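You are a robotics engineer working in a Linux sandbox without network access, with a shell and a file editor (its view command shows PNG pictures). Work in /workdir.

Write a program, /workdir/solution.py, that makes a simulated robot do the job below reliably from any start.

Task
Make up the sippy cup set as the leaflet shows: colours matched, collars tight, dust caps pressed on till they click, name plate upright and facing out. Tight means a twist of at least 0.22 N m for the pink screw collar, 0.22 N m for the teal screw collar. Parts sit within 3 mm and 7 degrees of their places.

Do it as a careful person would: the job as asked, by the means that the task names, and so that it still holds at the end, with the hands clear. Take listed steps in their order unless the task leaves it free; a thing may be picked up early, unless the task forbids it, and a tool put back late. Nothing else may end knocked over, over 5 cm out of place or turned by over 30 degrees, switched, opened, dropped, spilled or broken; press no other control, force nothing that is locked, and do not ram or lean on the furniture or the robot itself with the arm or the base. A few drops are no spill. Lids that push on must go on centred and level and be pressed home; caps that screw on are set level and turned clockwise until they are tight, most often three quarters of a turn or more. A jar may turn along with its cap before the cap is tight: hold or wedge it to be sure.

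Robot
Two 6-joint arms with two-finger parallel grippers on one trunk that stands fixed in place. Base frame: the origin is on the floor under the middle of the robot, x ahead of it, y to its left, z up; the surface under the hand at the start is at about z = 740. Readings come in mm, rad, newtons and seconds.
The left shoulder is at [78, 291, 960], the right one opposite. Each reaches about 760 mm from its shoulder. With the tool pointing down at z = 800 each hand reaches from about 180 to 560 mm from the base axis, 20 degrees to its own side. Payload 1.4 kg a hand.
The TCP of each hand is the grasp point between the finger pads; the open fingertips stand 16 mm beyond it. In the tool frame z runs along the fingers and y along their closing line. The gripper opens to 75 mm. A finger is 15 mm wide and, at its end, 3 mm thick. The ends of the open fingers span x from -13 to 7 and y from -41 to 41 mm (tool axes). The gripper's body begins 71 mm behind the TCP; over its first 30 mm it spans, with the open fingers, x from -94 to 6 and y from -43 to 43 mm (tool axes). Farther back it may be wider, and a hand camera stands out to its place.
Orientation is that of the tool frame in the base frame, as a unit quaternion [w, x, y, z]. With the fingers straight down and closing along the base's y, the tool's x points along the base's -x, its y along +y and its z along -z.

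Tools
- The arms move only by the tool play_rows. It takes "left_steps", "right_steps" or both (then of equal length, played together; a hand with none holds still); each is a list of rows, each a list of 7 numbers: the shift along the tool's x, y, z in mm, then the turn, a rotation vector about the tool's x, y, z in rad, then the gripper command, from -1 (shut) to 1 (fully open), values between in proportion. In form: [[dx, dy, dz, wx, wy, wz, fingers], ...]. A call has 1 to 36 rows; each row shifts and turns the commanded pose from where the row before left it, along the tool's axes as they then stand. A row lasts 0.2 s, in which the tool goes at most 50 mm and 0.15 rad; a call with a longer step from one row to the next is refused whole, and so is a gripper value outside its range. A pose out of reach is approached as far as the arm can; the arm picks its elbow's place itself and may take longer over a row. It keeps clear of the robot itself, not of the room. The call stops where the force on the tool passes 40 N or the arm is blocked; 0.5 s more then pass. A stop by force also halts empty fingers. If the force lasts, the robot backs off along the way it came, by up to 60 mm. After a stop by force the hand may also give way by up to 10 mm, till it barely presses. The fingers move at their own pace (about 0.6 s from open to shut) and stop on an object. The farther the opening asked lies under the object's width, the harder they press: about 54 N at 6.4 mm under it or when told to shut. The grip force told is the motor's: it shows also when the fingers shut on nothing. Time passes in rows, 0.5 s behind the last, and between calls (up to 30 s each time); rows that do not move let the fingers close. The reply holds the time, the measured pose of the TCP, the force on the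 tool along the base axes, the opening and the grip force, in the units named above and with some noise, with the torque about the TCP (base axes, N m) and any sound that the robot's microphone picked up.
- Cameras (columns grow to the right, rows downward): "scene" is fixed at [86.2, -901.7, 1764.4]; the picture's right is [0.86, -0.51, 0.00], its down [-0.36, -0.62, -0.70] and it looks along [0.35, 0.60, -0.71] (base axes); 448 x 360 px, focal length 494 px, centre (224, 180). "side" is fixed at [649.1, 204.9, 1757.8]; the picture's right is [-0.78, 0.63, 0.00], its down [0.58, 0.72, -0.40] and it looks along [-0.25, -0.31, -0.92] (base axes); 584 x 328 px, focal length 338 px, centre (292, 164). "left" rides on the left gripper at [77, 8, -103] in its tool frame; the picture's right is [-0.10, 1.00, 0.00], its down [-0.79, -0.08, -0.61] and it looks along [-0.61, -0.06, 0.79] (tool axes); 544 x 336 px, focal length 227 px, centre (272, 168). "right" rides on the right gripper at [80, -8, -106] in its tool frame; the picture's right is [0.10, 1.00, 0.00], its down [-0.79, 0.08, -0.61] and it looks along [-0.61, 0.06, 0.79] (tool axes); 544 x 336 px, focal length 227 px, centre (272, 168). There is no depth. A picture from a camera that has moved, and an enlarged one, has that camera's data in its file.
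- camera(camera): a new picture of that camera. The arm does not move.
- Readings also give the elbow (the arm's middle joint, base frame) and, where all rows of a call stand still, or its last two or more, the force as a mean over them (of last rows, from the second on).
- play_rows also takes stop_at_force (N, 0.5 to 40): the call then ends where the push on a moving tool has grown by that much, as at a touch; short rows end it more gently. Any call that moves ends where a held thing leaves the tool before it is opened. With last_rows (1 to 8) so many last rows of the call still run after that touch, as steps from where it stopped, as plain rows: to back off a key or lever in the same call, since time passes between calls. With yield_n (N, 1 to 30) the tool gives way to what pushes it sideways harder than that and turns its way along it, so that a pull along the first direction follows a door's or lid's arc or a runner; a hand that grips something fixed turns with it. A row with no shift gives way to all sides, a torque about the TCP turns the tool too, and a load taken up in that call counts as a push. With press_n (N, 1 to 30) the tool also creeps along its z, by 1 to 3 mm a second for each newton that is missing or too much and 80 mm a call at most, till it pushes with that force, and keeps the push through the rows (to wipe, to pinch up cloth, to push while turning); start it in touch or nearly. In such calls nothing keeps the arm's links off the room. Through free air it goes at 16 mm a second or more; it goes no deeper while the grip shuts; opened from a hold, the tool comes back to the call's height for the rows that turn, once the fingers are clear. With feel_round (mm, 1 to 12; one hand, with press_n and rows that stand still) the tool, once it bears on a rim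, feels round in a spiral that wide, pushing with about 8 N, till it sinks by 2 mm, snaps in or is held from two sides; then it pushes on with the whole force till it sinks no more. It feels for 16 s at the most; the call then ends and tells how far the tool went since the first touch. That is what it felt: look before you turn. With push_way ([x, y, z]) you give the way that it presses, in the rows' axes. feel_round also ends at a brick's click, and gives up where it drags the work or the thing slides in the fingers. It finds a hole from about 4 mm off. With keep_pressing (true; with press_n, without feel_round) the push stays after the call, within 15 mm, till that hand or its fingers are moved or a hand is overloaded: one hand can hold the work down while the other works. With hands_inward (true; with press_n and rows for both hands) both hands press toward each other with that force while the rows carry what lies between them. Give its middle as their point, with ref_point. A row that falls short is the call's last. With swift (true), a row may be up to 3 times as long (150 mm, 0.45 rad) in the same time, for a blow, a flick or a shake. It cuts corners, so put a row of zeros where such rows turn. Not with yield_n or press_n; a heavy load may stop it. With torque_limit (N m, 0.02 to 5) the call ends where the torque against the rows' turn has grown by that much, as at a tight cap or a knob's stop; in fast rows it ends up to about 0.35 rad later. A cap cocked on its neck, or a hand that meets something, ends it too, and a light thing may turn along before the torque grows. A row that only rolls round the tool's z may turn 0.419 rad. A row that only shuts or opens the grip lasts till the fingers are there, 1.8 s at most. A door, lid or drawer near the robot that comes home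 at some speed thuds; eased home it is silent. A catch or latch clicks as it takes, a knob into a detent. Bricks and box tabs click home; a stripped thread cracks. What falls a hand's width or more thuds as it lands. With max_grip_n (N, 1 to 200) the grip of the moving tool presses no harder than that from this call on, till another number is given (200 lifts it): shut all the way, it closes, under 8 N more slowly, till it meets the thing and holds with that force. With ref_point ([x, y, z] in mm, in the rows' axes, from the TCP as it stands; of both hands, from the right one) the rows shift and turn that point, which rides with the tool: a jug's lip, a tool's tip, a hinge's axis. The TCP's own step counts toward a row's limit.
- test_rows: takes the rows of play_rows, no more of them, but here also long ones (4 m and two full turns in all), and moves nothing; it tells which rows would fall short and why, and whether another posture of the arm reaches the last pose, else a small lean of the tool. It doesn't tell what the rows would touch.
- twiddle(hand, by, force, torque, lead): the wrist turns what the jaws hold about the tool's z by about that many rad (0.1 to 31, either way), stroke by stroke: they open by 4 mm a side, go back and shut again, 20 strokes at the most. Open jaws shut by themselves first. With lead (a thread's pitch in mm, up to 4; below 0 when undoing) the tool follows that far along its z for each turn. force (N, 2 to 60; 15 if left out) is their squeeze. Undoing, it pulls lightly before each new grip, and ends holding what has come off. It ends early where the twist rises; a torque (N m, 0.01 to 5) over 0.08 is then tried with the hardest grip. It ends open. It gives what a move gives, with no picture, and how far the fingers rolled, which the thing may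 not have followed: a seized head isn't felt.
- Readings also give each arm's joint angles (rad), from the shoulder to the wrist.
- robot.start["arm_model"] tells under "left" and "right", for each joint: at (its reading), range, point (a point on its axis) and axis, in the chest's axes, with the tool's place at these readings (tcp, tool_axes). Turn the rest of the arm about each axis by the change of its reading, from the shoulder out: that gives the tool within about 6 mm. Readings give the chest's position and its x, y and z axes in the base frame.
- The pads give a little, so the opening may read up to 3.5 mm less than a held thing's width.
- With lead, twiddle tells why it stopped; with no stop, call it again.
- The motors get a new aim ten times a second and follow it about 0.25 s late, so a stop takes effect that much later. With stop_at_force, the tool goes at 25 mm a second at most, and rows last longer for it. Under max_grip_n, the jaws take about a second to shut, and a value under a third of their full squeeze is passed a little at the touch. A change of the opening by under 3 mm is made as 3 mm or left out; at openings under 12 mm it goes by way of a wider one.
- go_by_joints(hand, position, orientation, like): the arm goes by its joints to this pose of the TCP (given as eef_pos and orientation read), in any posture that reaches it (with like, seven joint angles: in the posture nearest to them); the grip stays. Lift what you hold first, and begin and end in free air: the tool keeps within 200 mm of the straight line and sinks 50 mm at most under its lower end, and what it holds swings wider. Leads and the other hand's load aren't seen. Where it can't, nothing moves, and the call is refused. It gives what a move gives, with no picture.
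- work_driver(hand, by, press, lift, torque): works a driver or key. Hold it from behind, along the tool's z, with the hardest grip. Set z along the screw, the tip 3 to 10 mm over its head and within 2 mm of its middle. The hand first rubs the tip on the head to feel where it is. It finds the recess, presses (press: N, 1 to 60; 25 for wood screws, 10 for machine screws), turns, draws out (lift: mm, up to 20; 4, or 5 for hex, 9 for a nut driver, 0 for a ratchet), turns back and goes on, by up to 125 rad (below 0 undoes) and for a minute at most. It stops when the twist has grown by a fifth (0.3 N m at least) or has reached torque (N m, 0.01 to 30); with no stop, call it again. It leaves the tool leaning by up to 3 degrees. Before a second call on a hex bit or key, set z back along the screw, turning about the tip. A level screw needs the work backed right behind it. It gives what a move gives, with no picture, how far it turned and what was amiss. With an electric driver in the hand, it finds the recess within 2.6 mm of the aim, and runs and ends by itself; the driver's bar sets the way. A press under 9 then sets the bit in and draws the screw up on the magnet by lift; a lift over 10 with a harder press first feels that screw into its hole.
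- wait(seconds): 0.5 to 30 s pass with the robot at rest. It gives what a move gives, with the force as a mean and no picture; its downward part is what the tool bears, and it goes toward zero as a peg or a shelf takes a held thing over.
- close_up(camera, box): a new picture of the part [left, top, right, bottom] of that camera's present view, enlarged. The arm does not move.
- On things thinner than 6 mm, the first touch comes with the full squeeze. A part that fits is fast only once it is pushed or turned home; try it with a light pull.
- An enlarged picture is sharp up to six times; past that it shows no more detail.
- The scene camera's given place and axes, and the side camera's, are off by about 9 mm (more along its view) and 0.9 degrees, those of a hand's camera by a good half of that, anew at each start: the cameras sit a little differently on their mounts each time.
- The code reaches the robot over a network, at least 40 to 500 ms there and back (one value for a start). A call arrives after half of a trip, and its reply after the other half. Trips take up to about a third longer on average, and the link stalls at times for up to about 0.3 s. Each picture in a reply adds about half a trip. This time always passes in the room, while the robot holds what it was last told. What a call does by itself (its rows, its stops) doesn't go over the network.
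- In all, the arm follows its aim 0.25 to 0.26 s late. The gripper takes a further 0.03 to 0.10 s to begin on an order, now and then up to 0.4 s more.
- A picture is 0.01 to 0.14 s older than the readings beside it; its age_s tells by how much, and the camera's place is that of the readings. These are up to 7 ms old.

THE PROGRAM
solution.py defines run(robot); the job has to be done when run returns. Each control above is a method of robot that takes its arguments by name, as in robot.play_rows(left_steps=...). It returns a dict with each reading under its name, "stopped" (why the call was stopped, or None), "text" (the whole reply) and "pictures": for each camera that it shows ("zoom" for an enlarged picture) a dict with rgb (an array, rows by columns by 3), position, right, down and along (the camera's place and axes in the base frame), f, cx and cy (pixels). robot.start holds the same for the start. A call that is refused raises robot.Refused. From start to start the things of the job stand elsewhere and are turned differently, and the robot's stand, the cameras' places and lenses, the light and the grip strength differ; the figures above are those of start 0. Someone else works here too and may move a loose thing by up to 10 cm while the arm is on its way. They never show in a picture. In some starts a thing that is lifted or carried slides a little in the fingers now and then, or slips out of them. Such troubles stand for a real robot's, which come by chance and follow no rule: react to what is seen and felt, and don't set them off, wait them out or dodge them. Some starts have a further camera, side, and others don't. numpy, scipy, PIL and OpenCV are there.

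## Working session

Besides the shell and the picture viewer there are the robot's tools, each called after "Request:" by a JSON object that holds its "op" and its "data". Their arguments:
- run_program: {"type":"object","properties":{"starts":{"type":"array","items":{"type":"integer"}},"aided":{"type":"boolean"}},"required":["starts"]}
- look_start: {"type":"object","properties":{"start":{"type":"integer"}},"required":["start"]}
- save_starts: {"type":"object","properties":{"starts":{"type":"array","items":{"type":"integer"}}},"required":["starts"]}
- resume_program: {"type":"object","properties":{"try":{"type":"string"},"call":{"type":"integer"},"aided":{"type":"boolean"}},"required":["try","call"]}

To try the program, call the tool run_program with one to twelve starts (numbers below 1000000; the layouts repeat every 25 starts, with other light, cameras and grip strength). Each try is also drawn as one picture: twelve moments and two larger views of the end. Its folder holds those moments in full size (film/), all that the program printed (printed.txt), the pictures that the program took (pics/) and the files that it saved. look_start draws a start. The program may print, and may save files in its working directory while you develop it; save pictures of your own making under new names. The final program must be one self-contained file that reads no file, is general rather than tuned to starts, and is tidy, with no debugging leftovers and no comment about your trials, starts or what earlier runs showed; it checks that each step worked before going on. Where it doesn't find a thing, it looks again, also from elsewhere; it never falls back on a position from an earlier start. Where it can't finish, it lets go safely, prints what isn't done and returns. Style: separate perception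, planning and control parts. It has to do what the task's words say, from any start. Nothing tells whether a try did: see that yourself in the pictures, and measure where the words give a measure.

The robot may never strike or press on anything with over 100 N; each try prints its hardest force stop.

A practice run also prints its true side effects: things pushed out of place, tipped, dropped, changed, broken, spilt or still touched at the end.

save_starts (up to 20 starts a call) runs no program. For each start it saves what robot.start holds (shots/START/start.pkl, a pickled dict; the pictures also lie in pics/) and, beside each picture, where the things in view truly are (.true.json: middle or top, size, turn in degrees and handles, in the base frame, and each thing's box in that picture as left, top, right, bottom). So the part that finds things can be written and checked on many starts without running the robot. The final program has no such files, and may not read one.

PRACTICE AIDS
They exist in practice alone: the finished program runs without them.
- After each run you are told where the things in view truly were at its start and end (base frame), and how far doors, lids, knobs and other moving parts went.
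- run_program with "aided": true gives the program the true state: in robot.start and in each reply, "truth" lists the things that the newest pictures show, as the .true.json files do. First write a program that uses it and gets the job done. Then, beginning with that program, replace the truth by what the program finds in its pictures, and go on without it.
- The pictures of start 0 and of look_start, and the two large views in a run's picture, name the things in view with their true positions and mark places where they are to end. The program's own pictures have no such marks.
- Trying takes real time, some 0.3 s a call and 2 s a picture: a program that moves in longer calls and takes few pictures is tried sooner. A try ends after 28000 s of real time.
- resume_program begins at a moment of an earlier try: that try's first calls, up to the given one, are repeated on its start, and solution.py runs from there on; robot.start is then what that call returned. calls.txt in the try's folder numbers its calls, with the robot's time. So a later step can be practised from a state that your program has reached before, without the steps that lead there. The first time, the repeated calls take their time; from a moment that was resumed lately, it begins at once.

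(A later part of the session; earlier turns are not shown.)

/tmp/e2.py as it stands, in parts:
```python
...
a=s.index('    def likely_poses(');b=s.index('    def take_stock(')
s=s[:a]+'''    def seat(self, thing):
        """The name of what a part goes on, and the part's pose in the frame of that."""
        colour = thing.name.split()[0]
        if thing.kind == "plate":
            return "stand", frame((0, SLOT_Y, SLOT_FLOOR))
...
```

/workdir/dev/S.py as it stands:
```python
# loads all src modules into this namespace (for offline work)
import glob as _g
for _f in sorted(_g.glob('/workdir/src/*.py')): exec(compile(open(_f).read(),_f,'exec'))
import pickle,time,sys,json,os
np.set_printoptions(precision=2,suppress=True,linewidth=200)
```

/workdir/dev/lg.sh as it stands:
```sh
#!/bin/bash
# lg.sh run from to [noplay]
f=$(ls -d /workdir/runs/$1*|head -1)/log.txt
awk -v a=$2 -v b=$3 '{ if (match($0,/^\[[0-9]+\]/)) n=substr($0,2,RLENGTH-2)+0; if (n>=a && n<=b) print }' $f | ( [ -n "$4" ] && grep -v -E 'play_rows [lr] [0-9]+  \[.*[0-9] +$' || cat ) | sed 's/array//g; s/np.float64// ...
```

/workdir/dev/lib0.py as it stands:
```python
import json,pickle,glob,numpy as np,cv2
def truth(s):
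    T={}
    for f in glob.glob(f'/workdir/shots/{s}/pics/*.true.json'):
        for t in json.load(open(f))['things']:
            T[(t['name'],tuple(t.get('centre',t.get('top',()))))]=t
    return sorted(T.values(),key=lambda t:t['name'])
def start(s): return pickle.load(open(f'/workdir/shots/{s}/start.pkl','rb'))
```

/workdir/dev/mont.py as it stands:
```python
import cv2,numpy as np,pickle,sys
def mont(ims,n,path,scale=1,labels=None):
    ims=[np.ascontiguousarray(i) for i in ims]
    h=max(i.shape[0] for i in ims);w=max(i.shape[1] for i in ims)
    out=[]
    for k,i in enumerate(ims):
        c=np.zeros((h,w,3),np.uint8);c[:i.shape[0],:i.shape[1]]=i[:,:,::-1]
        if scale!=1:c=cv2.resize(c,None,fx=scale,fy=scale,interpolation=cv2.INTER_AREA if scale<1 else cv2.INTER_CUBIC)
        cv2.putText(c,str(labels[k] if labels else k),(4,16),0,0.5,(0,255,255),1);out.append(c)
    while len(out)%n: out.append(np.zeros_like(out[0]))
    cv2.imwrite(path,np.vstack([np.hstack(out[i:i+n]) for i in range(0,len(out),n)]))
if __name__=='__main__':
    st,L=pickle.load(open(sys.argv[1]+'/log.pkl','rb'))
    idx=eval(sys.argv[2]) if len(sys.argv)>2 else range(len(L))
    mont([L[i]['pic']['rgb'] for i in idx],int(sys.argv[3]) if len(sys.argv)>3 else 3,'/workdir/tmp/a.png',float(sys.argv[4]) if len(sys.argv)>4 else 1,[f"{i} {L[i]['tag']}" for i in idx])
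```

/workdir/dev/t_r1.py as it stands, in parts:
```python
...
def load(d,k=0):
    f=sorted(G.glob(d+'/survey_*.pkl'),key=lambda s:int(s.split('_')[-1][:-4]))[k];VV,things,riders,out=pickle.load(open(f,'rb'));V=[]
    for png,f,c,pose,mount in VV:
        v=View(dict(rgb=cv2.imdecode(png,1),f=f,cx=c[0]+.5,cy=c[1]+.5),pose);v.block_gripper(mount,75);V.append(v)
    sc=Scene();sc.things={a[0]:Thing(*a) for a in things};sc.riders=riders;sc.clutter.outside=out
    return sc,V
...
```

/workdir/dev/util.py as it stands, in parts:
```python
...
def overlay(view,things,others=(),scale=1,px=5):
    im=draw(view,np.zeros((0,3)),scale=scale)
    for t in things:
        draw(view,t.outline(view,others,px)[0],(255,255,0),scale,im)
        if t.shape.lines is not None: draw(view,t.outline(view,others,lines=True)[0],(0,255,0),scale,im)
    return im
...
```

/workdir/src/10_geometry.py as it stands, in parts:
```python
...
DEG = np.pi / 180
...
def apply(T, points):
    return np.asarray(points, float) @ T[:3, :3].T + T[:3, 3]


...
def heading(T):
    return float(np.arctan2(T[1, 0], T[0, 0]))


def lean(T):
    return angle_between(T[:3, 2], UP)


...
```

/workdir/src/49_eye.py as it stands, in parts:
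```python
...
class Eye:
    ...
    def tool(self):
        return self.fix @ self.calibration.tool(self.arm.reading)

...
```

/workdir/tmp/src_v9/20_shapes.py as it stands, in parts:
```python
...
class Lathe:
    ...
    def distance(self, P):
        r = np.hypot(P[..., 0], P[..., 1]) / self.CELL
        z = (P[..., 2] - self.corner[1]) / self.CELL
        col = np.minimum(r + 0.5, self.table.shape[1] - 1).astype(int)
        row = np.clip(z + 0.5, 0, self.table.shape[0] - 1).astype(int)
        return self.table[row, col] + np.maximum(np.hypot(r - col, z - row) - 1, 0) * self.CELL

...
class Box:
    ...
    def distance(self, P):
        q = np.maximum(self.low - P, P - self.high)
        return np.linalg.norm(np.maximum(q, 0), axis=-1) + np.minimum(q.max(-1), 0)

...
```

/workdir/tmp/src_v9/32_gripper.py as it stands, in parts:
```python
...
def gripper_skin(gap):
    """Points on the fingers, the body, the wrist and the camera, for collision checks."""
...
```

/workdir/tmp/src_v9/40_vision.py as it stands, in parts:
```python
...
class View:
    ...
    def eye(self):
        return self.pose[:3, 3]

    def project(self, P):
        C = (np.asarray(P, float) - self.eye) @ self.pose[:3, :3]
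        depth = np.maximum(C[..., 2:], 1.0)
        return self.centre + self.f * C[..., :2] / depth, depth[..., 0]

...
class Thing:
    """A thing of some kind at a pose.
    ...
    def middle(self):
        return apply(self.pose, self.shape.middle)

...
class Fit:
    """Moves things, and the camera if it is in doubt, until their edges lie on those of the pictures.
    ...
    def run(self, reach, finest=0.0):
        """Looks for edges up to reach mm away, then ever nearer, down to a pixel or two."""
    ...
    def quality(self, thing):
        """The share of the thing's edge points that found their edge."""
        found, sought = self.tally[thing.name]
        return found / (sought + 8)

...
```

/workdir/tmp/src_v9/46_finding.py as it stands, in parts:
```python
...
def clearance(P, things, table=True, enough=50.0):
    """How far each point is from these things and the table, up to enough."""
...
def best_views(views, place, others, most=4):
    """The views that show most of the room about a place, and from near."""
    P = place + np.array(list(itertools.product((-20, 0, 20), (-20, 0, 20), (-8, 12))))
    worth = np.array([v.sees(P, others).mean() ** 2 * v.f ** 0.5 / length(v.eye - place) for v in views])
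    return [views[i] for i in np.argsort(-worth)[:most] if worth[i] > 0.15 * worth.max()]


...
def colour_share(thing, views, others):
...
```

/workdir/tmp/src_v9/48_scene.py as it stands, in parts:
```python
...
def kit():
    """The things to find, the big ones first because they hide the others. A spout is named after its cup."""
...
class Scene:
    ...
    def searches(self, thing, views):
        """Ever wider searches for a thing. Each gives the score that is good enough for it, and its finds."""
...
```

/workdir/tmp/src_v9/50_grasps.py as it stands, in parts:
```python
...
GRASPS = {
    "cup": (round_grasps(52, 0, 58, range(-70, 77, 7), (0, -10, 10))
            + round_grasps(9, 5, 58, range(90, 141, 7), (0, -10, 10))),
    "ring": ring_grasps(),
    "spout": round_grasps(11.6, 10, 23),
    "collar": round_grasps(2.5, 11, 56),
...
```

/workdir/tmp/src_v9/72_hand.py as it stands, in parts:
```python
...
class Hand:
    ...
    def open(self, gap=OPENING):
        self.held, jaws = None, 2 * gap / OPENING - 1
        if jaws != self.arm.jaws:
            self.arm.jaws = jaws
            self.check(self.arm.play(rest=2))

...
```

View /workdir/tmp/a.png

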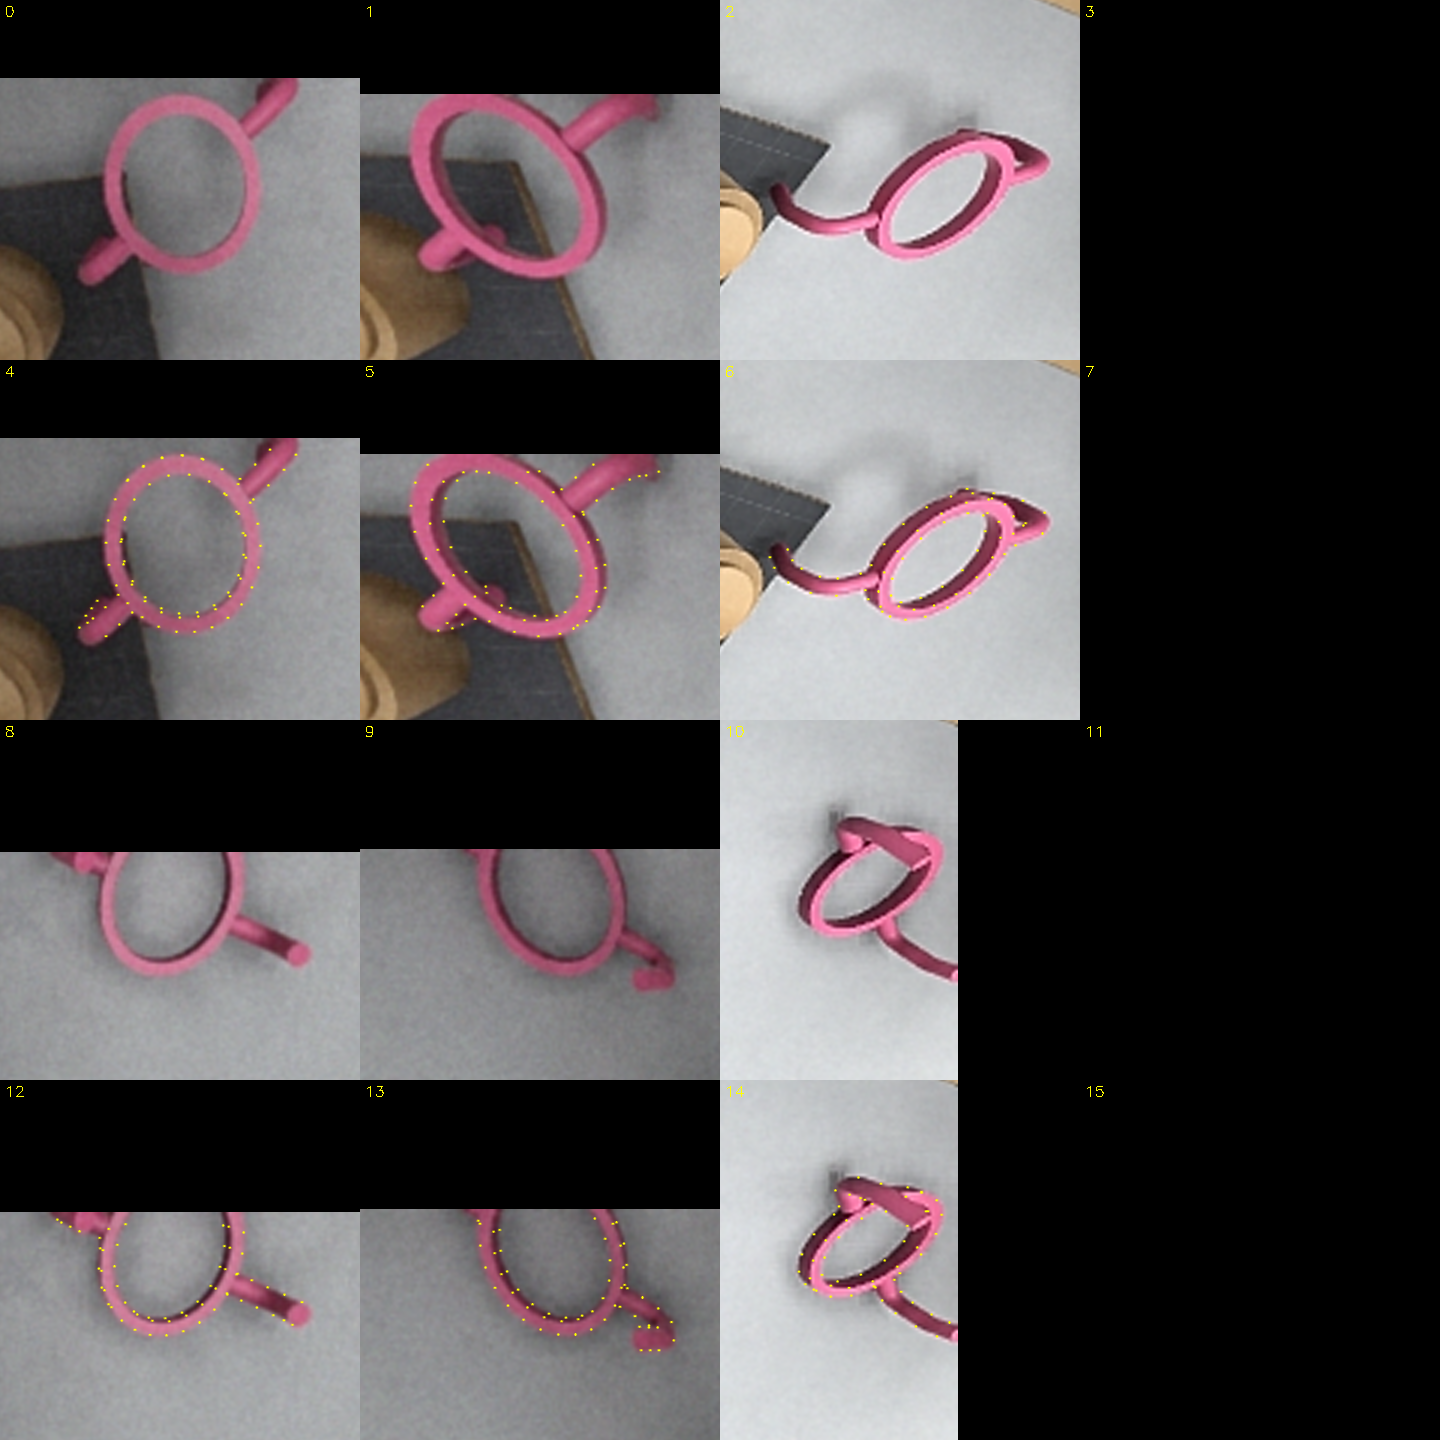

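```bash
cd /workdir && cat src/10_geometry.py src/15_linkage.py; sed -n 95,170p src/20_shapes.py; cat dev/t_plan2.py; cat dev/x_dbg.py
```

```text
# ======================================================================
# Geometry. Lengths are mm, angles rad, poses 4x4 matrices.
# ======================================================================

UP = np.array([0.0, 0.0, 1.0])
DEG = np.pi / 180


def unit(v):
    v = np.asarray(v, float)
    return v / (np.linalg.norm(v, axis=-1, keepdims=True) + 1e-12)


def length(v):
    return float(np.linalg.norm(v))


def wrap(angle, period=2 * np.pi):
    return (angle + period / 2) % period - period / 2


def rot(vector):
    return cv2.Rodrigues(np.array(vector, float))[0]


def rotvec(R):
    return Rotation.from_matrix(R).as_rotvec()


def rot_between(a, b):
    """The smallest rotation that takes direction a to direction b."""
    a, b = unit(a), unit(b)
    axis = np.cross(a, b)
    if length(axis) < 1e-6 and a @ b < 0:
        axis = np.cross(a, [0.6, 0.8, 0.01]) * 1e-9
    return rot(axis / (length(axis) + 1e-30) * np.arctan2(length(axis), a @ b))


def angle_between(a, b):
    return float(np.arccos(np.clip(unit(a) @ unit(b), -1, 1)))


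def frame(p=(0, 0, 0), R=None):
    T = np.eye(4)
    T[:3, 3] = p
    if R is not None:
        T[:3, :3] = R
    return T


def level_frame(x, y, z, yaw=0.0):
    return frame((x, y, z), rot(UP * yaw))


def inv(T):
    return frame(-T[:3, :3].T @ T[:3, 3], T[:3, :3].T)


def apply(T, points):
    return np.asarray(points, float) @ T[:3, :3].T + T[:3, 3]


def shifted(T, shift):
    return frame(T[:3, 3] + shift, T[:3, :3])


def turned(T, vector, about=None):
    """T turned by a rotation vector of the outer frame, about a point (its own origin by default)."""
    about = T[:3, 3] if about is None else np.asarray(about, float)
    R = rot(vector)
    return frame(about + R @ (T[:3, 3] - about), R @ T[:3, :3])


def nudged(T, step):
    """T shifted by step[:3] and turned by step[3:], both in the outer frame."""
    return shifted(turned(T, step[3:]), step[:3])


def unspun(T, like):
    """T turned about its own z so that it differs least from a like pose."""
    return frame(T[:3, 3], rot_between(like[:3, 2], T[:3, 2]) @ like[:3, :3])


def difference(A, B):
    """The step that nudges B into A."""
    return np.r_[A[:3, 3] - B[:3, 3], rotvec(A[:3, :3] @ B[:3, :3].T)]


def heading(T):
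    return float(np.arctan2(T[1, 0], T[0, 0]))


def lean(T):
    return angle_between(T[:3, 2], UP)


def between(A, B, share):
    return nudged(A, share * difference(B, A))


def lever(arm):
    """What a small step of a body is at a point that lies arm away from its origin."""
    A = np.eye(6)
    A[:3, 3:] = np.cross(np.eye(3), arm).T
    return A


def pointing(position, yaw, tilt):
    """A tool pose with the fingers down, tilted outward and then yawed."""
    return frame(position, rot(UP * yaw) @ rot([0, -tilt, 0]) @ np.diag([-1.0, 1.0, -1.0]))
# ======================================================================
# Kinematics of one arm: a yaw, three pitches, a sideways tilt and a roll.
# ======================================================================

JOINTS = [0, 1, 3, 4, 5, 6]


def signed_angle(a, b, axis):
    return np.arctan2(np.sum(np.cross(a, b) * axis, -1), np.sum(a * b, -1))


class Linkage:
    """Forward and inverse kinematics, for many poses at once.

    Where the arm truly has its tool at a pose, its motors read base_offset @ pose @ tool_offset.
    """

    def __init__(self, model, chest):
        self.rest = np.array(model["at"])[JOINTS]
        self.low, self.high = np.array(model["range"])[JOINTS].T
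        self.points = apply(chest, model["point"])[JOINTS]
        self.axes = unit(np.array(model["axis"])[JOINTS] @ chest[:3, :3].T)
        self.tool = chest @ frame(model["tcp"], Rotation.from_matrix(np.transpose(model["tool_axes"])).as_matrix())
        self.base, self.base_offset, self.tool_offset = self.points[0], np.eye(4), np.eye(4)
        wrist = self.points[5] + self.axes[5] * ((self.points[4] - self.points[5]) @ self.axes[5])
        self.wrist = apply(inv(self.tool), wrist)
        out = np.cross(self.axes[1], UP)
        self.bearing = np.arctan2(out[1], out[0])
        flat = [self.in_plane(p - self.base, out) for p in (*self.points[1:4], wrist)]
        self.shoulder, (self.upper, self.fore, self.hand) = flat[0], np.diff(flat)
        self.low[2] = self.rest[2] - np.angle(self.fore / self.upper)
        z = self.tool[:3, 2]
        self.sense = np.sign(np.sum(self.axes * [UP, *self.axes[1:4], np.cross(self.axes[1], z), z], 1))
        self.wrist_rest = np.zeros(3)
        self.wrist_rest = self.wrist_angles(self.tool[None], out[None])[0]

    @staticmethod
    def in_plane(v, out):
        """A vector in the arm's upright plane as a complex number, so that pitching multiplies it."""
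        return v[..., 2] + 1j * np.sum(v * out, -1)

    def wrist_angles(self, T, out):
        across, z = np.cross(UP, out), T[:, :3, 2]
        hinge = unit(np.cross(across, z))
        angles = np.c_[np.angle(self.in_plane(hinge, out)), signed_angle(across, z, hinge),
                       signed_angle(hinge, T[:, :3, 1], z)]
        return wrap(angles - self.wrist_rest)

    def inverse(self, T):
        """Joint angles for poses (n, 4, 4); a pose out of reach gets an elbow beyond its limit."""
        T = self.base_offset @ T @ self.tool_offset
        wrist = T[:, :3, :3] @ self.wrist + T[:, :3, 3] - self.base
        out = unit(wrist * [1, 1, 0])
        pitch, tilt, roll = self.wrist_angles(T, out).T
        span = self.in_plane(wrist, out) - self.hand * np.exp(1j * pitch) - self.shoulder
        a, b = abs(self.upper), abs(self.fore)
        cosine = (abs(span) ** 2 - a * a - b * b) / (2 * a * b)
        bend = np.arccos(np.clip(cosine, -1, 1))
        elbow = bend - np.angle(self.fore / self.upper)
        shoulder = np.angle(span / (a + b * np.exp(1j * bend)) / self.upper)
        yaw = np.arctan2(out[:, 1], out[:, 0]) - self.bearing
        q = wrap(self.rest + self.sense * np.c_[yaw, shoulder, elbow, pitch - shoulder - elbow, tilt, roll])
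        q[:, 2] -= np.maximum(cosine - 1, 0)
        return q

    def room(self, q):
        """How far joint angles stay inside their limits (rad); a nearly straight elbow counts as one."""
        gaps = np.minimum(q - self.low - [0, 0, 0.33, 0, 0.3, 0], self.high - q - [0, 0, 0, 0, 0.3, 0])
        return gaps.min(-1)

    def links(self, q):
        """How each of the six links has moved from its rest, for joint angles (n, 6)."""
        moved, links = inv(self.base_offset), []
        for angle, axis, point in zip((q - self.rest).T, self.axes, self.points):
            T = np.tile(np.eye(4), (len(q), 1, 1))
            T[:, :3, :3] = Rotation.from_rotvec(angle[:, None] * axis).as_matrix()
            T[:, :3, 3] = point - T[:, :3, :3] @ point
            moved = moved @ T
            links.append(moved)
        return links

    def forward(self, q):
        return self.links(q)[-1] @ self.tool @ inv(self.tool_offset)
        ends, facing = (self.low, self.high), (eye < self.low, eye > self.high)
        for k, s, t in itertools.product(range(3), (0, 1), (0, 1)):
            i, j = (k + 1) % 3, (k + 2) % 3
            if facing[s][i] or facing[t][j]:
                a, b = self.low.copy(), self.high.copy()
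                a[i] = b[i] = ends[s][i]
                a[j] = b[j] = ends[t][j]
                strokes.append(stroke(a, b, spacing, min(1.0, (b[k] - a[k]) / 4)))
        return joined(strokes)

    def skin(self, spacing):
        axes = [np.linspace(a, b, int((b - a) / spacing) + 2) for a, b in zip(self.low, self.high)]
        P = np.stack(np.meshgrid(*axes), -1).reshape(-1, 3)
        return P[self.distance(P) > -0.01]


class Tube:
    """A round bar along a polyline."""

    def __init__(self, path, radius):
        self.path, self.radius = np.array(path, float), radius

    def distance(self, P):
        best = np.full(P.shape[:-1], np.inf)
        for a, b in zip(self.path, self.path[1:]):
            t = np.clip((P - a) @ (b - a) / ((b - a) @ (b - a)), 0, 1)
            best = np.minimum(best, np.linalg.norm(P - a - t[..., None] * (b - a), axis=-1))
        return best - self.radius

    def spine(self, spacing):
        return joined([stroke(a, b, spacing) for a, b in zip(self.path, self.path[1:])])

    def edges(self, eye, spacing):
        P, T = self.spine(spacing)
        side = unit(np.cross(T, eye - P)) * self.radius
        return np.vstack([P + side, P - side]), np.vstack([T, T])

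    def skin(self, spacing):
        P, T = self.spine(spacing)
        u = unit(np.cross(T, [0.01, 1, 0.02])) * self.radius
        return np.vstack([P + u, P - u, P + np.cross(T, u), P - np.cross(T, u)])


class Shape:
    """Solids in one frame, with further edges (functions of the spacing) and thin lines drawn on them."""

    def __init__(self, *solids, marks=(), lines=None):
        self.solids, self.marks, self.lines = solids, marks, lines
        self.skin = np.vstack([s.skin(5.0) for s in solids])
        self.sparse = self.skin[np.random.default_rng(0).permutation(len(self.skin))[:120]]
        self.middle = (self.skin.min(0) + self.skin.max(0)) / 2
        self.radius = np.linalg.norm(self.skin - self.middle, axis=1).max() + 1

    def distance(self, P):
        return np.min([s.distance(P) for s in self.solids], axis=0)

    def hides(self, P, eye, depth=0.35):
        """Which points have this shape between them and the eye."""
        if all(isinstance(s, Box) for s in self.solids):
            return np.any([s.hides(P, eye, depth) for s in self.solids], axis=0)
        way = unit(eye - P)
        nearest = np.einsum("ij,ij->i", self.middle - P, way)
        half = self.radius ** 2 - np.sum((P + nearest[:, None] * way - self.middle) ** 2, axis=1)
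        half = np.sqrt(np.maximum(half, 0))
        first, last = np.maximum(nearest - half, 0.8), nearest + half
        hidden = np.zeros(len(P), bool)
        cut = last > first
        if cut.any():
            t = first[cut, None] + (last - first)[cut, None] * np.linspace(0, 1, 36) ** 1.5
            hidden[cut] = self.distance(P[cut, None] + t[..., None] * way[cut, None]).min(1) < -depth
        return hidden

    def edges(self, eye, spacing):
        P, T = joined([s.edges(eye, spacing) for s in self.solids] + [m(spacing) for m in self.marks])
        seen = ~self.hides(P, eye)
        return P[seen], T[seen]
from util import *
import glob as G
def world(d):
    F=sorted(G.glob(d+'/state_*.pkl'),key=lambda s:int(s.split('_')[-1][:-4]));n=d.split('start')[-1]
    cache='/workdir/tmp/world2_%s.pkl'%n
    if not os.path.exists(cache):
        f=sorted(G.glob(d+'/survey_*.pkl'),key=lambda s:int(s.split('_')[-1][:-4]))[0];VV,things,_,_=pickle.load(open(f,'rb'));V=[]
        for png,f,c,pose,mount in VV:
            v=View(dict(rgb=cv2.imdecode(png,1),f=f,cx=c[0]+.5,cy=c[1]+.5),pose);v.block_gripper(mount,75);V.append(v)
        sc=Scene();sc.put(Thing(*things[0]));sc.clutter=Clutter(V);sc.take_stock(V)
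        pickle.dump(([(t.name,t.kind,t.pose,t.doubt,t.colour) for t in sc.others()],sc.clutter.outside),open(cache,'wb'))
    things,out=pickle.load(open(cache,'rb'));sc=Scene();sc.things={a[0]:Thing(*a) for a in things};sc.clutter.outside=out
    s0=pickle.load(open(d+'/start.pkl','rb'));S=pickle.load(open(F[-1],'rb'));PL={}
    for s,h in S['hands'].items():
        c=Calibration(Linkage(s0['arm_model'][s],frame(s0['chest position'],np.array(s0['chest axes']).T)),h['told']);c.mount=h['mount'];c.sights=h['sights'];c.fit_offsets();PL[s]=Planner(c.true_linkage,sc)
    return n,sc,PL
@functools.cache
def dense(gap):
    f=[]
    for z in np.arange(16,-69,-3.):
        c=finger_section(*[np.interp(-z,-FINGER_SECTIONS[:,0],col) for col in FINGER_SECTIONS.T])
        for a,b in zip(c,np.roll(c,1,0)): f+=list(np.linspace(a,b,int(length(b-a)/3)+2))
    return np.vstack([*both_fingers(f,gap),BODY.skin(4),CAMERA.skin(4)])
def gap(t,pose,g,sc):
    P=apply(pose@g.tool,dense(g.opening));r=[(o.distance(P).min(),o.name) for o in sc.others(t) if o.kind!='board']+[(sc.clutter.distance(P).min()+8,'clutter')]
    return min(r)
def dry(sc,PL):
    S=sc.things['stand'].pose;o='';t0=time.time();moves=0
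    for nm in ['teal cup','pink cup','teal ring','pink ring','teal spout','pink spout','teal collar','pink collar','plate','teal cap','pink cap']:
        if nm not in sc.things: o+=' | %s MISSING'%nm;continue
        t=sc.things[nm];k=t.kind
        g=S@frame((0,SLOT_Y,SLOT_FLOOR)) if k=='plate' else S@frame((*WELLS[nm[:4]],WELL_FLOOR+{'cup':0,'ring':40.5,'spout':104.3,'collar':105.5,'cap':116}[k]))
        for i in range(4):
            m=plan_move(t,g,sc,PL);moves+=1
            if m is None: o+=' | %s NONE'%nm;break
            d,who=gap(t,t.pose,m.grasp,sc);f=m.grasp.family
            if d<7: o+=' | %s %s%d~%s %.0f'%(nm[0]+nm[5:8],m.side[0],f[1],who,d)
            t.pose=m.pose
            if m.final: break
        t.pose=g
        if k=='collar':
            c,(gr,a)=PL['right'].turn(t,-STROKE);t.pose=shifted(g,-5.5*UP)
            if -a<90*DEG or c>6: o+=' | T%.0f c%.0f'%(-a/DEG,c)
    return 'm%d'%moves+o+' T%.0f'%(time.time()-t0)
if __name__=='__main__':
    D=[d for r in sys.argv[2].split(',') for d in sorted(G.glob('/workdir/runs/%s*'%r))]
    for d in D[int(sys.argv[1])::2]:
        n,sc,PL=world(d);print(n,dry(sc,PL),flush=True)
import pickle,time,traceback,os,sys
np.set_printoptions(precision=1,suppress=True,linewidth=200,legacy="1.25")
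LOGF=open('log.txt','w');PICS=[];CALLS=[0];TRUTH={};Q={}
def log(*a): print('[%d]'%CALLS[0],*a,file=LOGF,flush=True)
class Spy:
    def __init__(s,r): s.r=r;s.start=r.start;s.Refused=r.Refused
    def __getattr__(s,n):
        f=getattr(s.r,n)
        def g(**k):
            CALLS[0]+=1;o=f(**k)
            for t in o.get('truth') or []: TRUTH[t['name']+(str(round(t['centre'][1]/60)) if 'spout' in t['name'] or 'block' in t['name'] else '')]=t
            if n not in('camera','close_up'):
                sd='left' if 'left_steps' in k else 'right';Q['clock']=o['clock']
                extra=[l for l in o['text'].split('\n') if l and not l.startswith(('clock','left_','right_','chest','truth','left joints','right joints'))]
                log('   ',n,sd[0],len(k.get(sd+'_steps',[])),{a:b for a,b in k.items() if 'steps' not in a} or '',np.array(o[sd+'_eef_pos']),'F',np.array(o[sd+'_contact_force']),'M',o[sd+'_moment'],'gap',o[sd+'_finger_gap'],o[sd+'_grip_force'],o['stopped'] or '',' '.join(extra)[:400])
            return o
        return g
def _draw(im,view,P,col):
    for u in view.project(P)[0]:
        if abs(u).max()<5000: cv2.circle(im,(int(u[0]*16),int(u[1]*16)),14,col,-1,cv2.LINE_AA,4)
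def snap(view,things,others,label):
    im=np.clip(view.rgb,0,255).astype('u1')
    for t,c in zip(things,((255,255,0),(255,0,0),(0,255,0),(0,255,0))):
        if t: _draw(im,view,t.outline(view,others,9)[0],c)
    cv2.putText(im,'%d %s'%(CALLS[0],label),(4,16),0,.5,(0,255,255),1);os.makedirs('dbg',exist_ok=True);cv2.imwrite('dbg/%04d.jpg'%CALLS[0],im[:,:,::-1])
def D(A,B): return difference(A,B)*[1,1,1,57.3,57.3,57.3]
def pack(v): return (cv2.imencode('.png',np.clip(v.rgb,0,255).astype('u1'))[1],v.f,v.centre,v.pose)
def things_of(sc): return [(t.name,t.kind,t.pose,t.doubt,t.colour) for t in sc.others()]
_track=track
def track(thing,steps,views,*a):
    p=thing.pose;r=_track(thing,steps,views,*a);Q['stand' if len(views)==1 else 'target']=(round(r[0],2),D(thing.pose,p));return r
_th=track_held
def track_held(*a):
    r=_th(*a);Q['held']=round(r[0],2);return r
_cu=Eye.close_up
def close_up(self,view,P):
    z=_cu(self,view,P);Q['views']=[z,view];return z
Eye.close_up=close_up
_look=Eye.look
def look(self,target=None,held=None,steps=(),spot=None):
    t0=self.tool;p0=target and target.pose;h0=held and held.pose;before=things_of(self.scene)
    for k in('stand','target','held'): Q.pop(k,None)
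    ok=_look(self,target,held,steps,spot);views=Q['views'];load=held and held.at(self.tool@held.pose)
    s=Q.get('stand');t=Q.get('target')
    log('look',self.arm.side[0],'' if ok else 'FAIL','dtool',D(self.tool,t0)[:3],*(('|',target.name,t[0],t[1],target.pose[:3,3]) if t else ()),*(('| stand',s[0],s[1][[0,1,5]]) if s else ()),*(('| held',Q['held'],D(held.pose,h0)) if held else ()))
    snap(views[0],[target,load],self.scene.others()+([load] if load else []),'%s %s'%(target and target.name,t and t[0]))
    PICS.append(dict(call=CALLS[0],views=[pack(v) for v in views],mount=self.calibration.mount,gap=self.arm.gap,target=target and target.name,held=held and (held.name,held.kind,held.pose,held.colour,h0,held.doubt),things=things_of(self.scene),before=before,p0=p0))
    return ok
Eye.look=look
def _wrap(cls,name,fmt):
    f=cls[name] if isinstance(cls,dict) else getattr(cls,name)
    def g(*a,**k):
        log('>',name,fmt(*a))
        try: return f(*a,**k)
        except Mishap as e: log('! ',name,e);raise
    if isinstance(cls,dict): cls[name]=g
    else: setattr(cls,name,g)
_wrap(Hand,'approach',lambda s,t,g:(s.side,t.name,g.family,t.pose[:3,3],round(lean(t.pose)/DEG)))
_wrap(Hand,'line_up',lambda s,a,seat,h,w:(h,w))
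_wrap(Hand,'lower',lambda s,a,seat,h,*f:(h,f,'miss',D(shifted(a.pose@seat,UP*h),s.load.pose)))
_wrap(Hand,'set_down',lambda s,a,seat:(a.name,(a.pose@seat)[:3,3]))
_wrap(Hand,'peck',lambda *a:'')
_wrap(Hand,'withdraw',lambda s:s.side if s.grasp else '-')
_wrap(Hand,'travel',lambda s,T,*a:(s.side,T[:3,3]))
_wrap(Job,'survey',lambda s:'')
_wrap(Job,'inspect',lambda s,t,*a:t.name)
_wrap(globals(),'screw',lambda h,c,g,a,t:(c.name,g.family,round(a/DEG),round(t.angle/DEG)))
_wrap(globals(),'swivel',lambda h,c,g,a:(c.name,g.family,round(a/DEG)))
_wrap(globals(),'press_on',lambda h,c,g:(c.name,g.family))
_note=Thread.note
def note(self,step,twist):
    _note(self,step,twist);log('twist',round(self.angle/DEG),'%.2f'%twist,'run %.2f'%np.median(self.running),'snug'*bool(self.snug),'TIGHT'*bool(self.tight))
Thread.note=note
_sits=sits
def sits(t,p):
    r=_sits(t,p)
    if length((t.pose-p)[:3,3])<40: log('sits',t.name,r,D(t.pose,p))
    return r
_find=Scene.find
def find(self,thing,views):
    was=self.things.get(thing.name);was=was and was.pose;_find(self,thing,views);t=self.things.get(thing.name)
    if was is None or t is None or length((was-t.pose)[:3,3])>3: log('find',thing.name,t and t.pose[:3,3],t and round(lean(t.pose)/DEG),'was',None if was is None else was[:3,3])
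Scene.find=find
_mb=Scene.move_board
def move_board(self,m):
    log('MISHAP(no) board slid',D(m@self.things['board'].pose,self.things['board'].pose));_mb(self,m)
Scene.move_board=move_board
_hs=has_strayed
def has_strayed(t,*a):
    r=_hs(t,*a)
    if r: log('MISHAP(no) strayed',t.name)
    return r
_stock=Scene.take_stock
def take_stock(self,views):
    pickle.dump(([(*pack(v),v.mount) for v in views],things_of(self),self.riders,self.clutter.outside),open('survey_%d.pkl'%CALLS[0],'wb'));_stock(self,views)
Scene.take_stock=take_stock
_ach=Job.achieve
def achieve(self,step,*a):
    nm=(step.args[0] if hasattr(step,'args') else step.__name__)+' '+a[0]
    if SKIP:
        if SKIP[0]==nm: SKIP.pop()
        return True
    log('STEP',nm);r=_ach(self,step,*a);log('DONE' if r else 'FAILED',nm,'clock',Q.get('clock'));save_state(self,nm);return r
Job.achieve=achieve;SKIP=[]
_fh=Job.free_hands
def free_hands(self):
    e=sys.exc_info()[1]
    if e: log('MISHAP',e)
    _fh(self)
Job.free_hands=free_hands
def save_state(job,tag):
    S=dict(things=things_of(job.scene),riders=job.scene.riders,clutter=job.scene.clutter.outside,call=CALLS[0],hands={},tag=tag)
    for s,h in job.hands.items():
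        c=h.eye.calibration;S['hands'][s]=dict(balance=h.eye.balance,told=c.told_mount,mount=c.mount,sights=c.sights,solver=c.solver,weights=getattr(c,'weights',None),fix=h.eye.fix,aim=h.arm.aim,sag=h.arm.sag,jaws=h.arm.jaws,parked=h.parked)
    pickle.dump(S,open('state_%d.pkl'%CALLS[0],'wb'))
def restore(job,S):
    job.scene.things={a[0]:Thing(*a) for a in S['things']};job.scene.clutter.outside=S['clutter'];job.scene.riders=S['riders'];job.scene.stale=False
    for s,h in job.hands.items():
        d=S['hands'][s];c=h.eye.calibration;h.eye.balance=d['balance'];c.told_mount=d['told'];c.mount=d['mount'];c.sights=d['sights'];c.solver=d['solver'];c.weights=d['weights'];h.eye.fix=d['fix'];h.arm.aim=d['aim'];h.arm.jaws=d['jaws'];h.arm.sag=d['sag'];h.parked=d['parked']
def load_state(robot,run,call):
    S=pickle.load(open(f'/workdir/runs/{run}/state_{call}.pkl','rb'));now=robot.start;robot.start=st=pickle.load(open(f'/workdir/runs/{run}/start.pkl','rb'));job=Job(robot);robot.start=now
    pickle.dump(st,open('start.pkl','wb'));restore(job,S);CALLS[0]=S['call'];SKIP.append(S['tag']);o=robot.wait(seconds=0.5)
    for h in job.hands.values(): h.arm.note(o)
    return job
_run=run
def main(robot): _run(robot)
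def resume(robot,run,call):
    job=load_state(robot,run,call);print(job.make_up());job.clear_off()
def run(robot):
    robot=Spy(robot);t0=time.time()
    if 'arm_model' in robot.start: pickle.dump(robot.start,open('start.pkl','wb'))
    try: main(robot)
    except Exception: log(traceback.format_exc());print(traceback.format_exc()[-600:])
    pickle.dump(PICS,open('looks.pkl','wb'));log('T',time.time()-t0,'cpu',time.process_time())
def tr(n):
    t=TRUTH.get(n);return t and (t['centre'],t['yaw'],t['tilt'])
```

```bash
cd /workdir && cat dev/util.py | head -30; cat > dev/t_u2.py <<'E'
from util import *
t=Thing('r','ring',np.eye(4))
for g in GRASPS['ring']:
    if g.family[1:]==(0,0,0): print(g.family,g.tool[:3,1].round(2),'own %.1f'%t.distance(apply(g.tool,gripper_skin(g.opening))).min(),'%.2f'%g.cost)
E
dev/py t_u2.py | head -16
```

```text
exec(open('/workdir/dev/S.py').read())
from mont import mont
from lib0 import start,truth
def draw(view,P,col=(255,0,0),scale=1,im=None,r=10):
    if im is None: im=cv2.resize(np.clip(view.rgb,0,255).astype('u1'),None,fx=scale,fy=scale,interpolation=cv2.INTER_CUBIC)
    for u in (view.project(P)[0]+.5)*scale-.5:
        if abs(u).max()<5000: cv2.circle(im,(int(u[0]*16),int(u[1]*16)),r,col,-1,cv2.LINE_AA,4)
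    return im
def overlay(view,things,others=(),scale=1,px=5):
    im=draw(view,np.zeros((0,3)),scale=scale)
    for t in things:
        draw(view,t.outline(view,others,px)[0],(255,255,0),scale,im)
        if t.shape.lines is not None: draw(view,t.outline(view,others,lines=True)[0],(0,255,0),scale,im)
    return im
def quat(q): return Rotation.from_quat([q[1],q[2],q[3],q[0]]).as_matrix()
(34, 0, 0, 0) [-0.56  0.83  0.  ] own 8.3 0.69
(42, 0, 0, 0) [-0.67  0.74  0.  ] own 8.3 0.21
(50, 0, 0, 0) [-0.77  0.64  0.  ] own 8.3 0.05
(58, 0, 0, 0) [-0.85  0.53  0.  ] own 4.1 0.05
(66, 0, 0, 0) [-0.91  0.41  0.  ] own -0.6 0.05
(74, 0, 0, 0) [-0.96  0.28  0.  ] own -1.8 0.05
(82, 0, 0, 0) [-0.99  0.14  0.  ] own -2.2 0.05
(90, 0, 0, 0) [-1.  0.  0.] own -1.8 0.05
(98, 0, 0, 0) [-0.99 -0.14  0.  ] own -2.2 0.05
(106, 0, 0, 0) [-0.96 -0.28  0.  ] own -1.8 0.05
(114, 0, 0, 0) [-0.91 -0.41  0.  ] own -0.6 0.05
(122, 0, 0, 0) [-0.85 -0.53  0.  ] own 4.1 0.05
(130, 0, 0, 0) [-0.77 -0.64  0.  ] own 8.3 0.05
(138, 0, 0, 0) [-0.67 -0.74  0.  ] own 8.3 0.21
(146, 0, 0, 0) [-0.56 -0.83  0.  ] own 8.3 0.69
(34, 0, 0, 0) [ 0.56 -0.83  0.  ] own 8.3 0.69
```

```bash
cd /workdir && cat > dev/t_u3.py <<'E'
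import glob,re
rows=[]
for d in sorted(glob.glob('/workdir/runs/02[4-9]*')+glob.glob('/workdir/runs/03*')):
    try: L=open(d+'/log.txt').read().split('\n')
    except: continue
    cur=None
    for l in L:
        m=re.search(r"> approach \('(\w+)', '(\w+) (\w+)', \((.*?)\), array\(\[(.*?)\]\), (\d+)",l)
        if m: cur=dict(run=d.split('/')[-1],side=m[1],col=m[2],kind=m[3],fam=m[4],lean=m[6],ev='',anchor=None,q=[]);rows.append(cur);continue
        if '> approach' in l or 'STEP' in l or '> survey' in l: cur=None
        if not cur: continue
        m=re.search(r"> set_down \('(.*?)'",l)
        if m: cur['anchor']=m[1]
        m=re.search(r"sits \w+ \w+ (True|False)",l)
        if m: cur['ev']+=m[1][0]
        if '!  ' in l: cur['ev']+='!'
        m=re.search(r"held ([\d.]+)",l)
        if m: cur['q'].append(float(m[1]))
import sys,collections
k=sys.argv[1];S=collections.defaultdict(list)
for r in rows:
    if r['kind']==k and r['anchor']:
        f=[x.strip() for x in r['fam'].split(',')]
        S[(int(f[1]),f[3]!='0',r['anchor'][-3:] if 'block' not in r['anchor'] else 'blk')].append(('ok' if r['ev'][:1]=='T' and 'F' not in r['ev'] else r['run'][1:3]+'_'+r['run'][9:]+':'+r['ev']+'(%s,%s)'%(f[0],f[2])))
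for key in sorted(S): v=S[key];print(key,len(v),'ok',v.count('ok'),*[x for x in v if x!='ok'])
E
python3 dev/t_u3.py ring
```

```text
(-21, False, 'blk') 1 ok 1
(7, False, 'blk') 1 ok 1
(21, False, 'blk') 2 ok 2
(21, False, 'cup') 1 ok 1
(28, False, 'blk') 14 ok 13 25_129:F!!T(130,0)
(28, False, 'cup') 62 ok 55 25_137:FTT(130,0) 26_142:FTT(130,0) 26_143:FTT(66,0) 26_147:FTT(130,0) 26_151:FTT(130,0) 30_176:FTT(130,0) 30_190:FTT(114,0)
(35, False, 'blk') 3 ok 1 25_130:!!!!!!!(138,0) 25_130:!!T(58,0)
(35, False, 'cup') 10 ok 10
(42, False, 'blk') 3 ok 3
(42, False, 'cup') 12 ok 12
(49, False, 'ard') 1 ok 0 30_197:FFF!!!!(122,12)
(49, False, 'cup') 4 ok 4
(56, False, 'cup') 3 ok 1 25_139:FTT(42,0) 27_164:!!(42,0)
(80, True, 'ard') 7 ok 7
```

```bash
cd /workdir && grep -H "sits [a-z]* ring False" runs/02[4-9]*/log.txt runs/03*/log.txt | cut -c6-140; echo; W=175 dev/lg.sh 030_start197 195 222
```

```text
025_start129/log.txt:[189] sits teal ring False [ 14.9   8.2  17.6  11.5 -20.1  -3.4]
025_start137/log.txt:[133] sits teal ring False [ 3.4  2.5 -0.9  2.  -4.1 -0.5]
025_start139/log.txt:[299] sits pink ring False [ 1.3 -0.1 -3.5 -0.7 -1.7 -0.1]
026_start142/log.txt:[171] sits teal ring False [ 3.7  1.8  0.3  2.8 -4.6 -0.6]
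026_start143/log.txt:[198] sits pink ring False [-3.2  0.7 19.1  2.   6.4 -0.6]
026_start147/log.txt:[174] sits teal ring False [ 4.4  1.9  1.4  2.4 -4.9 -0.7]
026_start151/log.txt:[173] sits teal ring False [ 8.8  2.7 -1.7  2.3 -6.9 -2.8]
027_start164/log.txt:[272] sits pink ring False [  4.5  -4.7  -8.7  13.  -71.8  -2.5]
030_start176/log.txt:[144] sits teal ring False [ 3.1  0.5 -2.8 -1.3 -0.3  1.3]
030_start190/log.txt:[221] sits pink ring False [-6.4 -4.9 16.9 -7.9 11.2  0.3]
030_start197/log.txt:[216] sits pink ring False [-9.4 -2.2 20.  -3.1 21.2  1.4]
030_start197/log.txt:[244] sits pink ring False [ 3.1  0.2  6.9  0.4 -0.9  1. ]
030_start197/log.txt:[265] sits pink ring False [ 3.9  0.3  7.2  0.2 -1.3  1.9]
030_start197/log.txt:[634] sits pink ring False [-13.    4.   17.3   5.1  27.9  -4.9]

[196] look r dtool [0.4 1.1 -0.3] | pink cup 0.53 [-0.1 0.5 -0.1 -0.1 -0 0 ] [492 -282.5 761.4] | stand 0.52 [1.2 -0.3 0.6] | held 0.61 [-0.1 -0 0.2 -0.2 0 -0 ]
[196] > lower 27  'miss' [0.1 -1  -3.9 -0.3 0.1 0.4]
[197] r 3 [489.1 -300.5 885.4] F [-2.1 0.6 0.9] M [-0.01 -0.01 -0.02] gap 56.7 14.8 
[198] r 2 [487.6 -299.6 882.7] F [-0.4 -0.2 3 ] M [-0.01 0.07 -0.01] gap 56.7 14.9 
[198] > line_up 27 0.8
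[200] look r dtool [-0 -0.6 0.3] | pink cup 0.54 [0 0.7 -0.2 -0.1 0 -0 ] [491.9 -282.2 761.3] | stand 0.57 [-0.7 0.1 -0.5] | held 0.61 [-0.3 -0.1 0.5 -0.5 -0.1 -0.2]
[201] r 2 [486.6 -299 880.3] F [2.4 -0.7 0.3] M [0.0 0.04 0.0] gap 56.7 14.5 
[202] r 2 [487.3 -299.7 880.7] F [-2.7 1 -1 ] M [0.0 -0.01 0.01] gap 56.7 14.5 
[203] r 2 [487.5 -299.1 881.1] F [2.8 -0.2 -0.6] M [0.01 0.06 -0.01] gap 56.7 15.2 
[204] r 2 [487.4 -299.1 881.1] F [2.9 -0.3 -0.1] M [-0.02 0.06 0.02] gap 56.7 14.5 
[205] r 2 [487.5 -299.1 881.2] F [0.6 0.4 -0.8] M [-0.04 0.05 0.05] gap 56.7 14.7 
[206] r 2 [487.8 -299.2 881.6] F [-1.3 -0.2 -2.2] M [-0.03 -0.01 0.04] gap 56.7 14.8 
[208] look r dtool [0 0 -0.2] | pink cup 0.43 [0 0.8 -0.1 -0.1 -0 0 ] [491.9 -282.2 761.4] | stand 0.52 [-0.1 -0 -0.1] | held 0.62 [-0.3 -0.1 0.6 -0.6 -0.1 -0.4]
[208] > lower 4.0 7 'miss' [-0.6 -0.2 -22.5 -0.2 -0.1 -0.8]
[209] r 3 [487.2 -297.8 880 ] F [0.4 -1.2 0.4] M [-0.03 0.0 0.08] gap 56.7 15.0 
[210] r 3 [489 -298.3 878.8] F [-0.7 -0.3 2.8] M [0.02 0.08 0.04] gap 56.7 14.6 
[211] r 3 [490.7 -298.2 878.1] F [-1.2 -0.5 5 ] M [0.03 0.13 0.02] gap 56.6 14.8 
[212] r 4 [492.1 -298.4 877.3] F [-4 0.1 4.3] M [0.08 0.01 -0.04] gap 56.6 14.6 
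[213] r 7 [495.9 -299.2 873 ] F [-1.2 0.1 6.7] M [-0.04 -0.06 -0.02] gap 55.7 14.7 
[214] r 7 [494.9 -297.6 871.5] F [0.9 -1 8.6] M [0.03 -0.03 0.05] gap 55.6 14.5 
[216] look r dtool [1.2 -0.9 4 ] | pink cup 0.52 [0.5 0.8 -0.1 -0 -0 0 ] [492.8 -282.5 761.4] | stand 0.55 [-0 -0.3 -0.4] | held 0.42 [7.3 4.9 -19.8 -8 23.3 3.1]
[216] sits pink ring False [-9.4 -2.2 20 -3.1 21.2 1.4]
[217] r 5 [496.8 -298.2 877.5] F [0.9 0.2 -3.1] M [-0.02 -0.13 0.04] gap 55.5 14.8 
[217] > line_up 27 0.8
[219] look r dtool [-1.1 -0 -3.6] | pink cup 0.54 [0.7 0.8 -0 -0 -0 0 ] [492.9 -282.4 761.5] | stand 0.57 [0.4 0.1 0.4] | held 0.46 [0.3 0.2 -0.6 0.1 0.4 0.3]
[220] r 4 [486.5 -298.6 878 ] F [0.1 1 3.1] M [-0.03 0.05 -0.04] gap 55.5 14.6 
[222] look r dtool [-1.5 1.4 1.6] | pink cup 0.46 [0.6 1 -0 -0 -0 0 ] [491.9 -283.1 761.5] | stand 0.52 [-0.5 -0.9 0.4] | held 0.48 [-0.3 -0.1 0.5 -0.2 -0.1 -0.2]
```

```bash
cd /workdir && grep -H "slipped\|swung" runs/*/printed.txt | cut -c6-120; echo; cat runs/02[5-9]*/printed.txt runs/03*/printed.txt | grep "Taking stock" | sed 's/pink\|teal/X/g;s/left\|right/S/' | sort | uniq -c | sort -rn; grep -l -i "thud" runs/*/log.txt; grep -h -i -o "heard:.*" runs/02[5-9]*/log.txt runs/03*/log.txt | cut -c1-80 | sort | uniq -c
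```

```text
025_start129/printed.txt:Taking stock: the teal ring has swung round in the fingers.
027_start164/printed.txt:Taking stock: the pink ring slipped out of the fingers.

     28 Taking stock: the S arm falls short.
     20 Taking stock: something has been moved.
     10 Taking stock: the X cap did not click.
      7 Taking stock: the X spout is not where it should be.
      7 Taking stock: the X ring lies differently.
      6 Taking stock: the fingers missed the plate.
      6 Taking stock: the X ring is not where it should be.
      6 Taking stock: the S arm stopped short.
      5 Taking stock: the X ring is not to be seen.
      5 Taking stock: no hand can bring the X ring to its place.
      5 Taking stock: no hand can bring the X cup to its place.
      4 Taking stock: the X ring will not go home.
      4 Taking stock: the X cup is not where it should be.
      4 Taking stock: the X cap lies differently.
      4 Taking stock: the X cap is not where it should be.
      4 Taking stock: no hand can bring the plate to its place.
      3 Taking stock: the plate will not go home.
      3 Taking stock: the X collar is not where it should be.
      3 Taking stock: the X cap is not to be seen.
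      1 Taking stock: the stand is not where it should be.
      1 Taking stock: the plate is not where it should be.
      1 Taking stock: the X ring slipped out of the fingers.
      1 Taking stock: the X ring has swung round in the fingers.
      1 Taking stock: the X cap cannot be set down as it is held.
runs/025_start133/log.txt
     84 heard: snap
      2 heard: snap stops so far: 1, the hardest at 41 N
      1 heard: thud stops so far: 1, the hardest at 40 N
```

```bash
cd /workdir && cat > dev/t_u4.py <<'E'
from t_r1 import *
ims=[]
for k in (1,2):
    sc,V=load('/workdir/runs/030_start197',k)
    t=[t for t in kit() if t.name=='pink ring'][0]
    others=sc.others(t)
    for enough,finds in sc.searches(t,V):
        print(enough,[('%.2f'%s,c.middle.round().tolist(),round(lean(c.pose)/DEG),round(heading(c.pose)/DEG)) for s,c in sorted(finds,key=lambda r:-r[0])[:3]])
    c=max(finds,key=lambda r:r[0])[1];near=best_views(V,c.middle,others)
    print('   q',Fit(near,[c],others).run(2).quality(c),'col',colour_share(c,near,others),'hover',clearance(c.skin,others).min())
    for ov in (0,1):
      for v in near:
        im=overlay(v,[c] if ov else [],others,3);u=(v.project(c.middle)[0]*3).astype(int);im=np.pad(im,((250,250),(250,250),(0,0)));ims.append(im[u[1]+70:u[1]+430,u[0]+70:u[0]+430])
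      ims+=[np.zeros((360,360,3),'u1')]*(4-len(near))
mont(ims,4,'/workdir/tmp/a.png')
E
dev/py t_u4.py
```

```text
0.36 []
0.24 [('0.12', [369.0, -125.0, 781.0], 177, 7), ('0.02', [378.0, -130.0, 753.0], 49, -114), ('0.01', [586.0, -466.0, 749.0], 67, -50)]
0.24 [('0.19', [491.0, -282.0, 847.0], 24, -91), ('0.16', [493.0, -285.0, 846.0], 25, -90), ('0.15', [493.0, -285.0, 844.0], 28, -95)]
   q 0.2973099321035163 col 0.43729025 hover -1.25
0.36 []
0.24 [('0.12', [370.0, -125.0, 780.0], 178, 107), ('0.05', [550.0, -288.0, 763.0], 8, 26), ('0.03', [361.0, -125.0, 756.0], 4, 113)]
0.24 [('0.22', [493.0, -282.0, 845.0], 27, -95), ('0.17', [493.0, -282.0, 852.0], 19, -92), ('0.16', [492.0, -283.0, 852.0], 19, -95)]
   q 0.3458046064188758 col 0.40358484 hover -1.5
```

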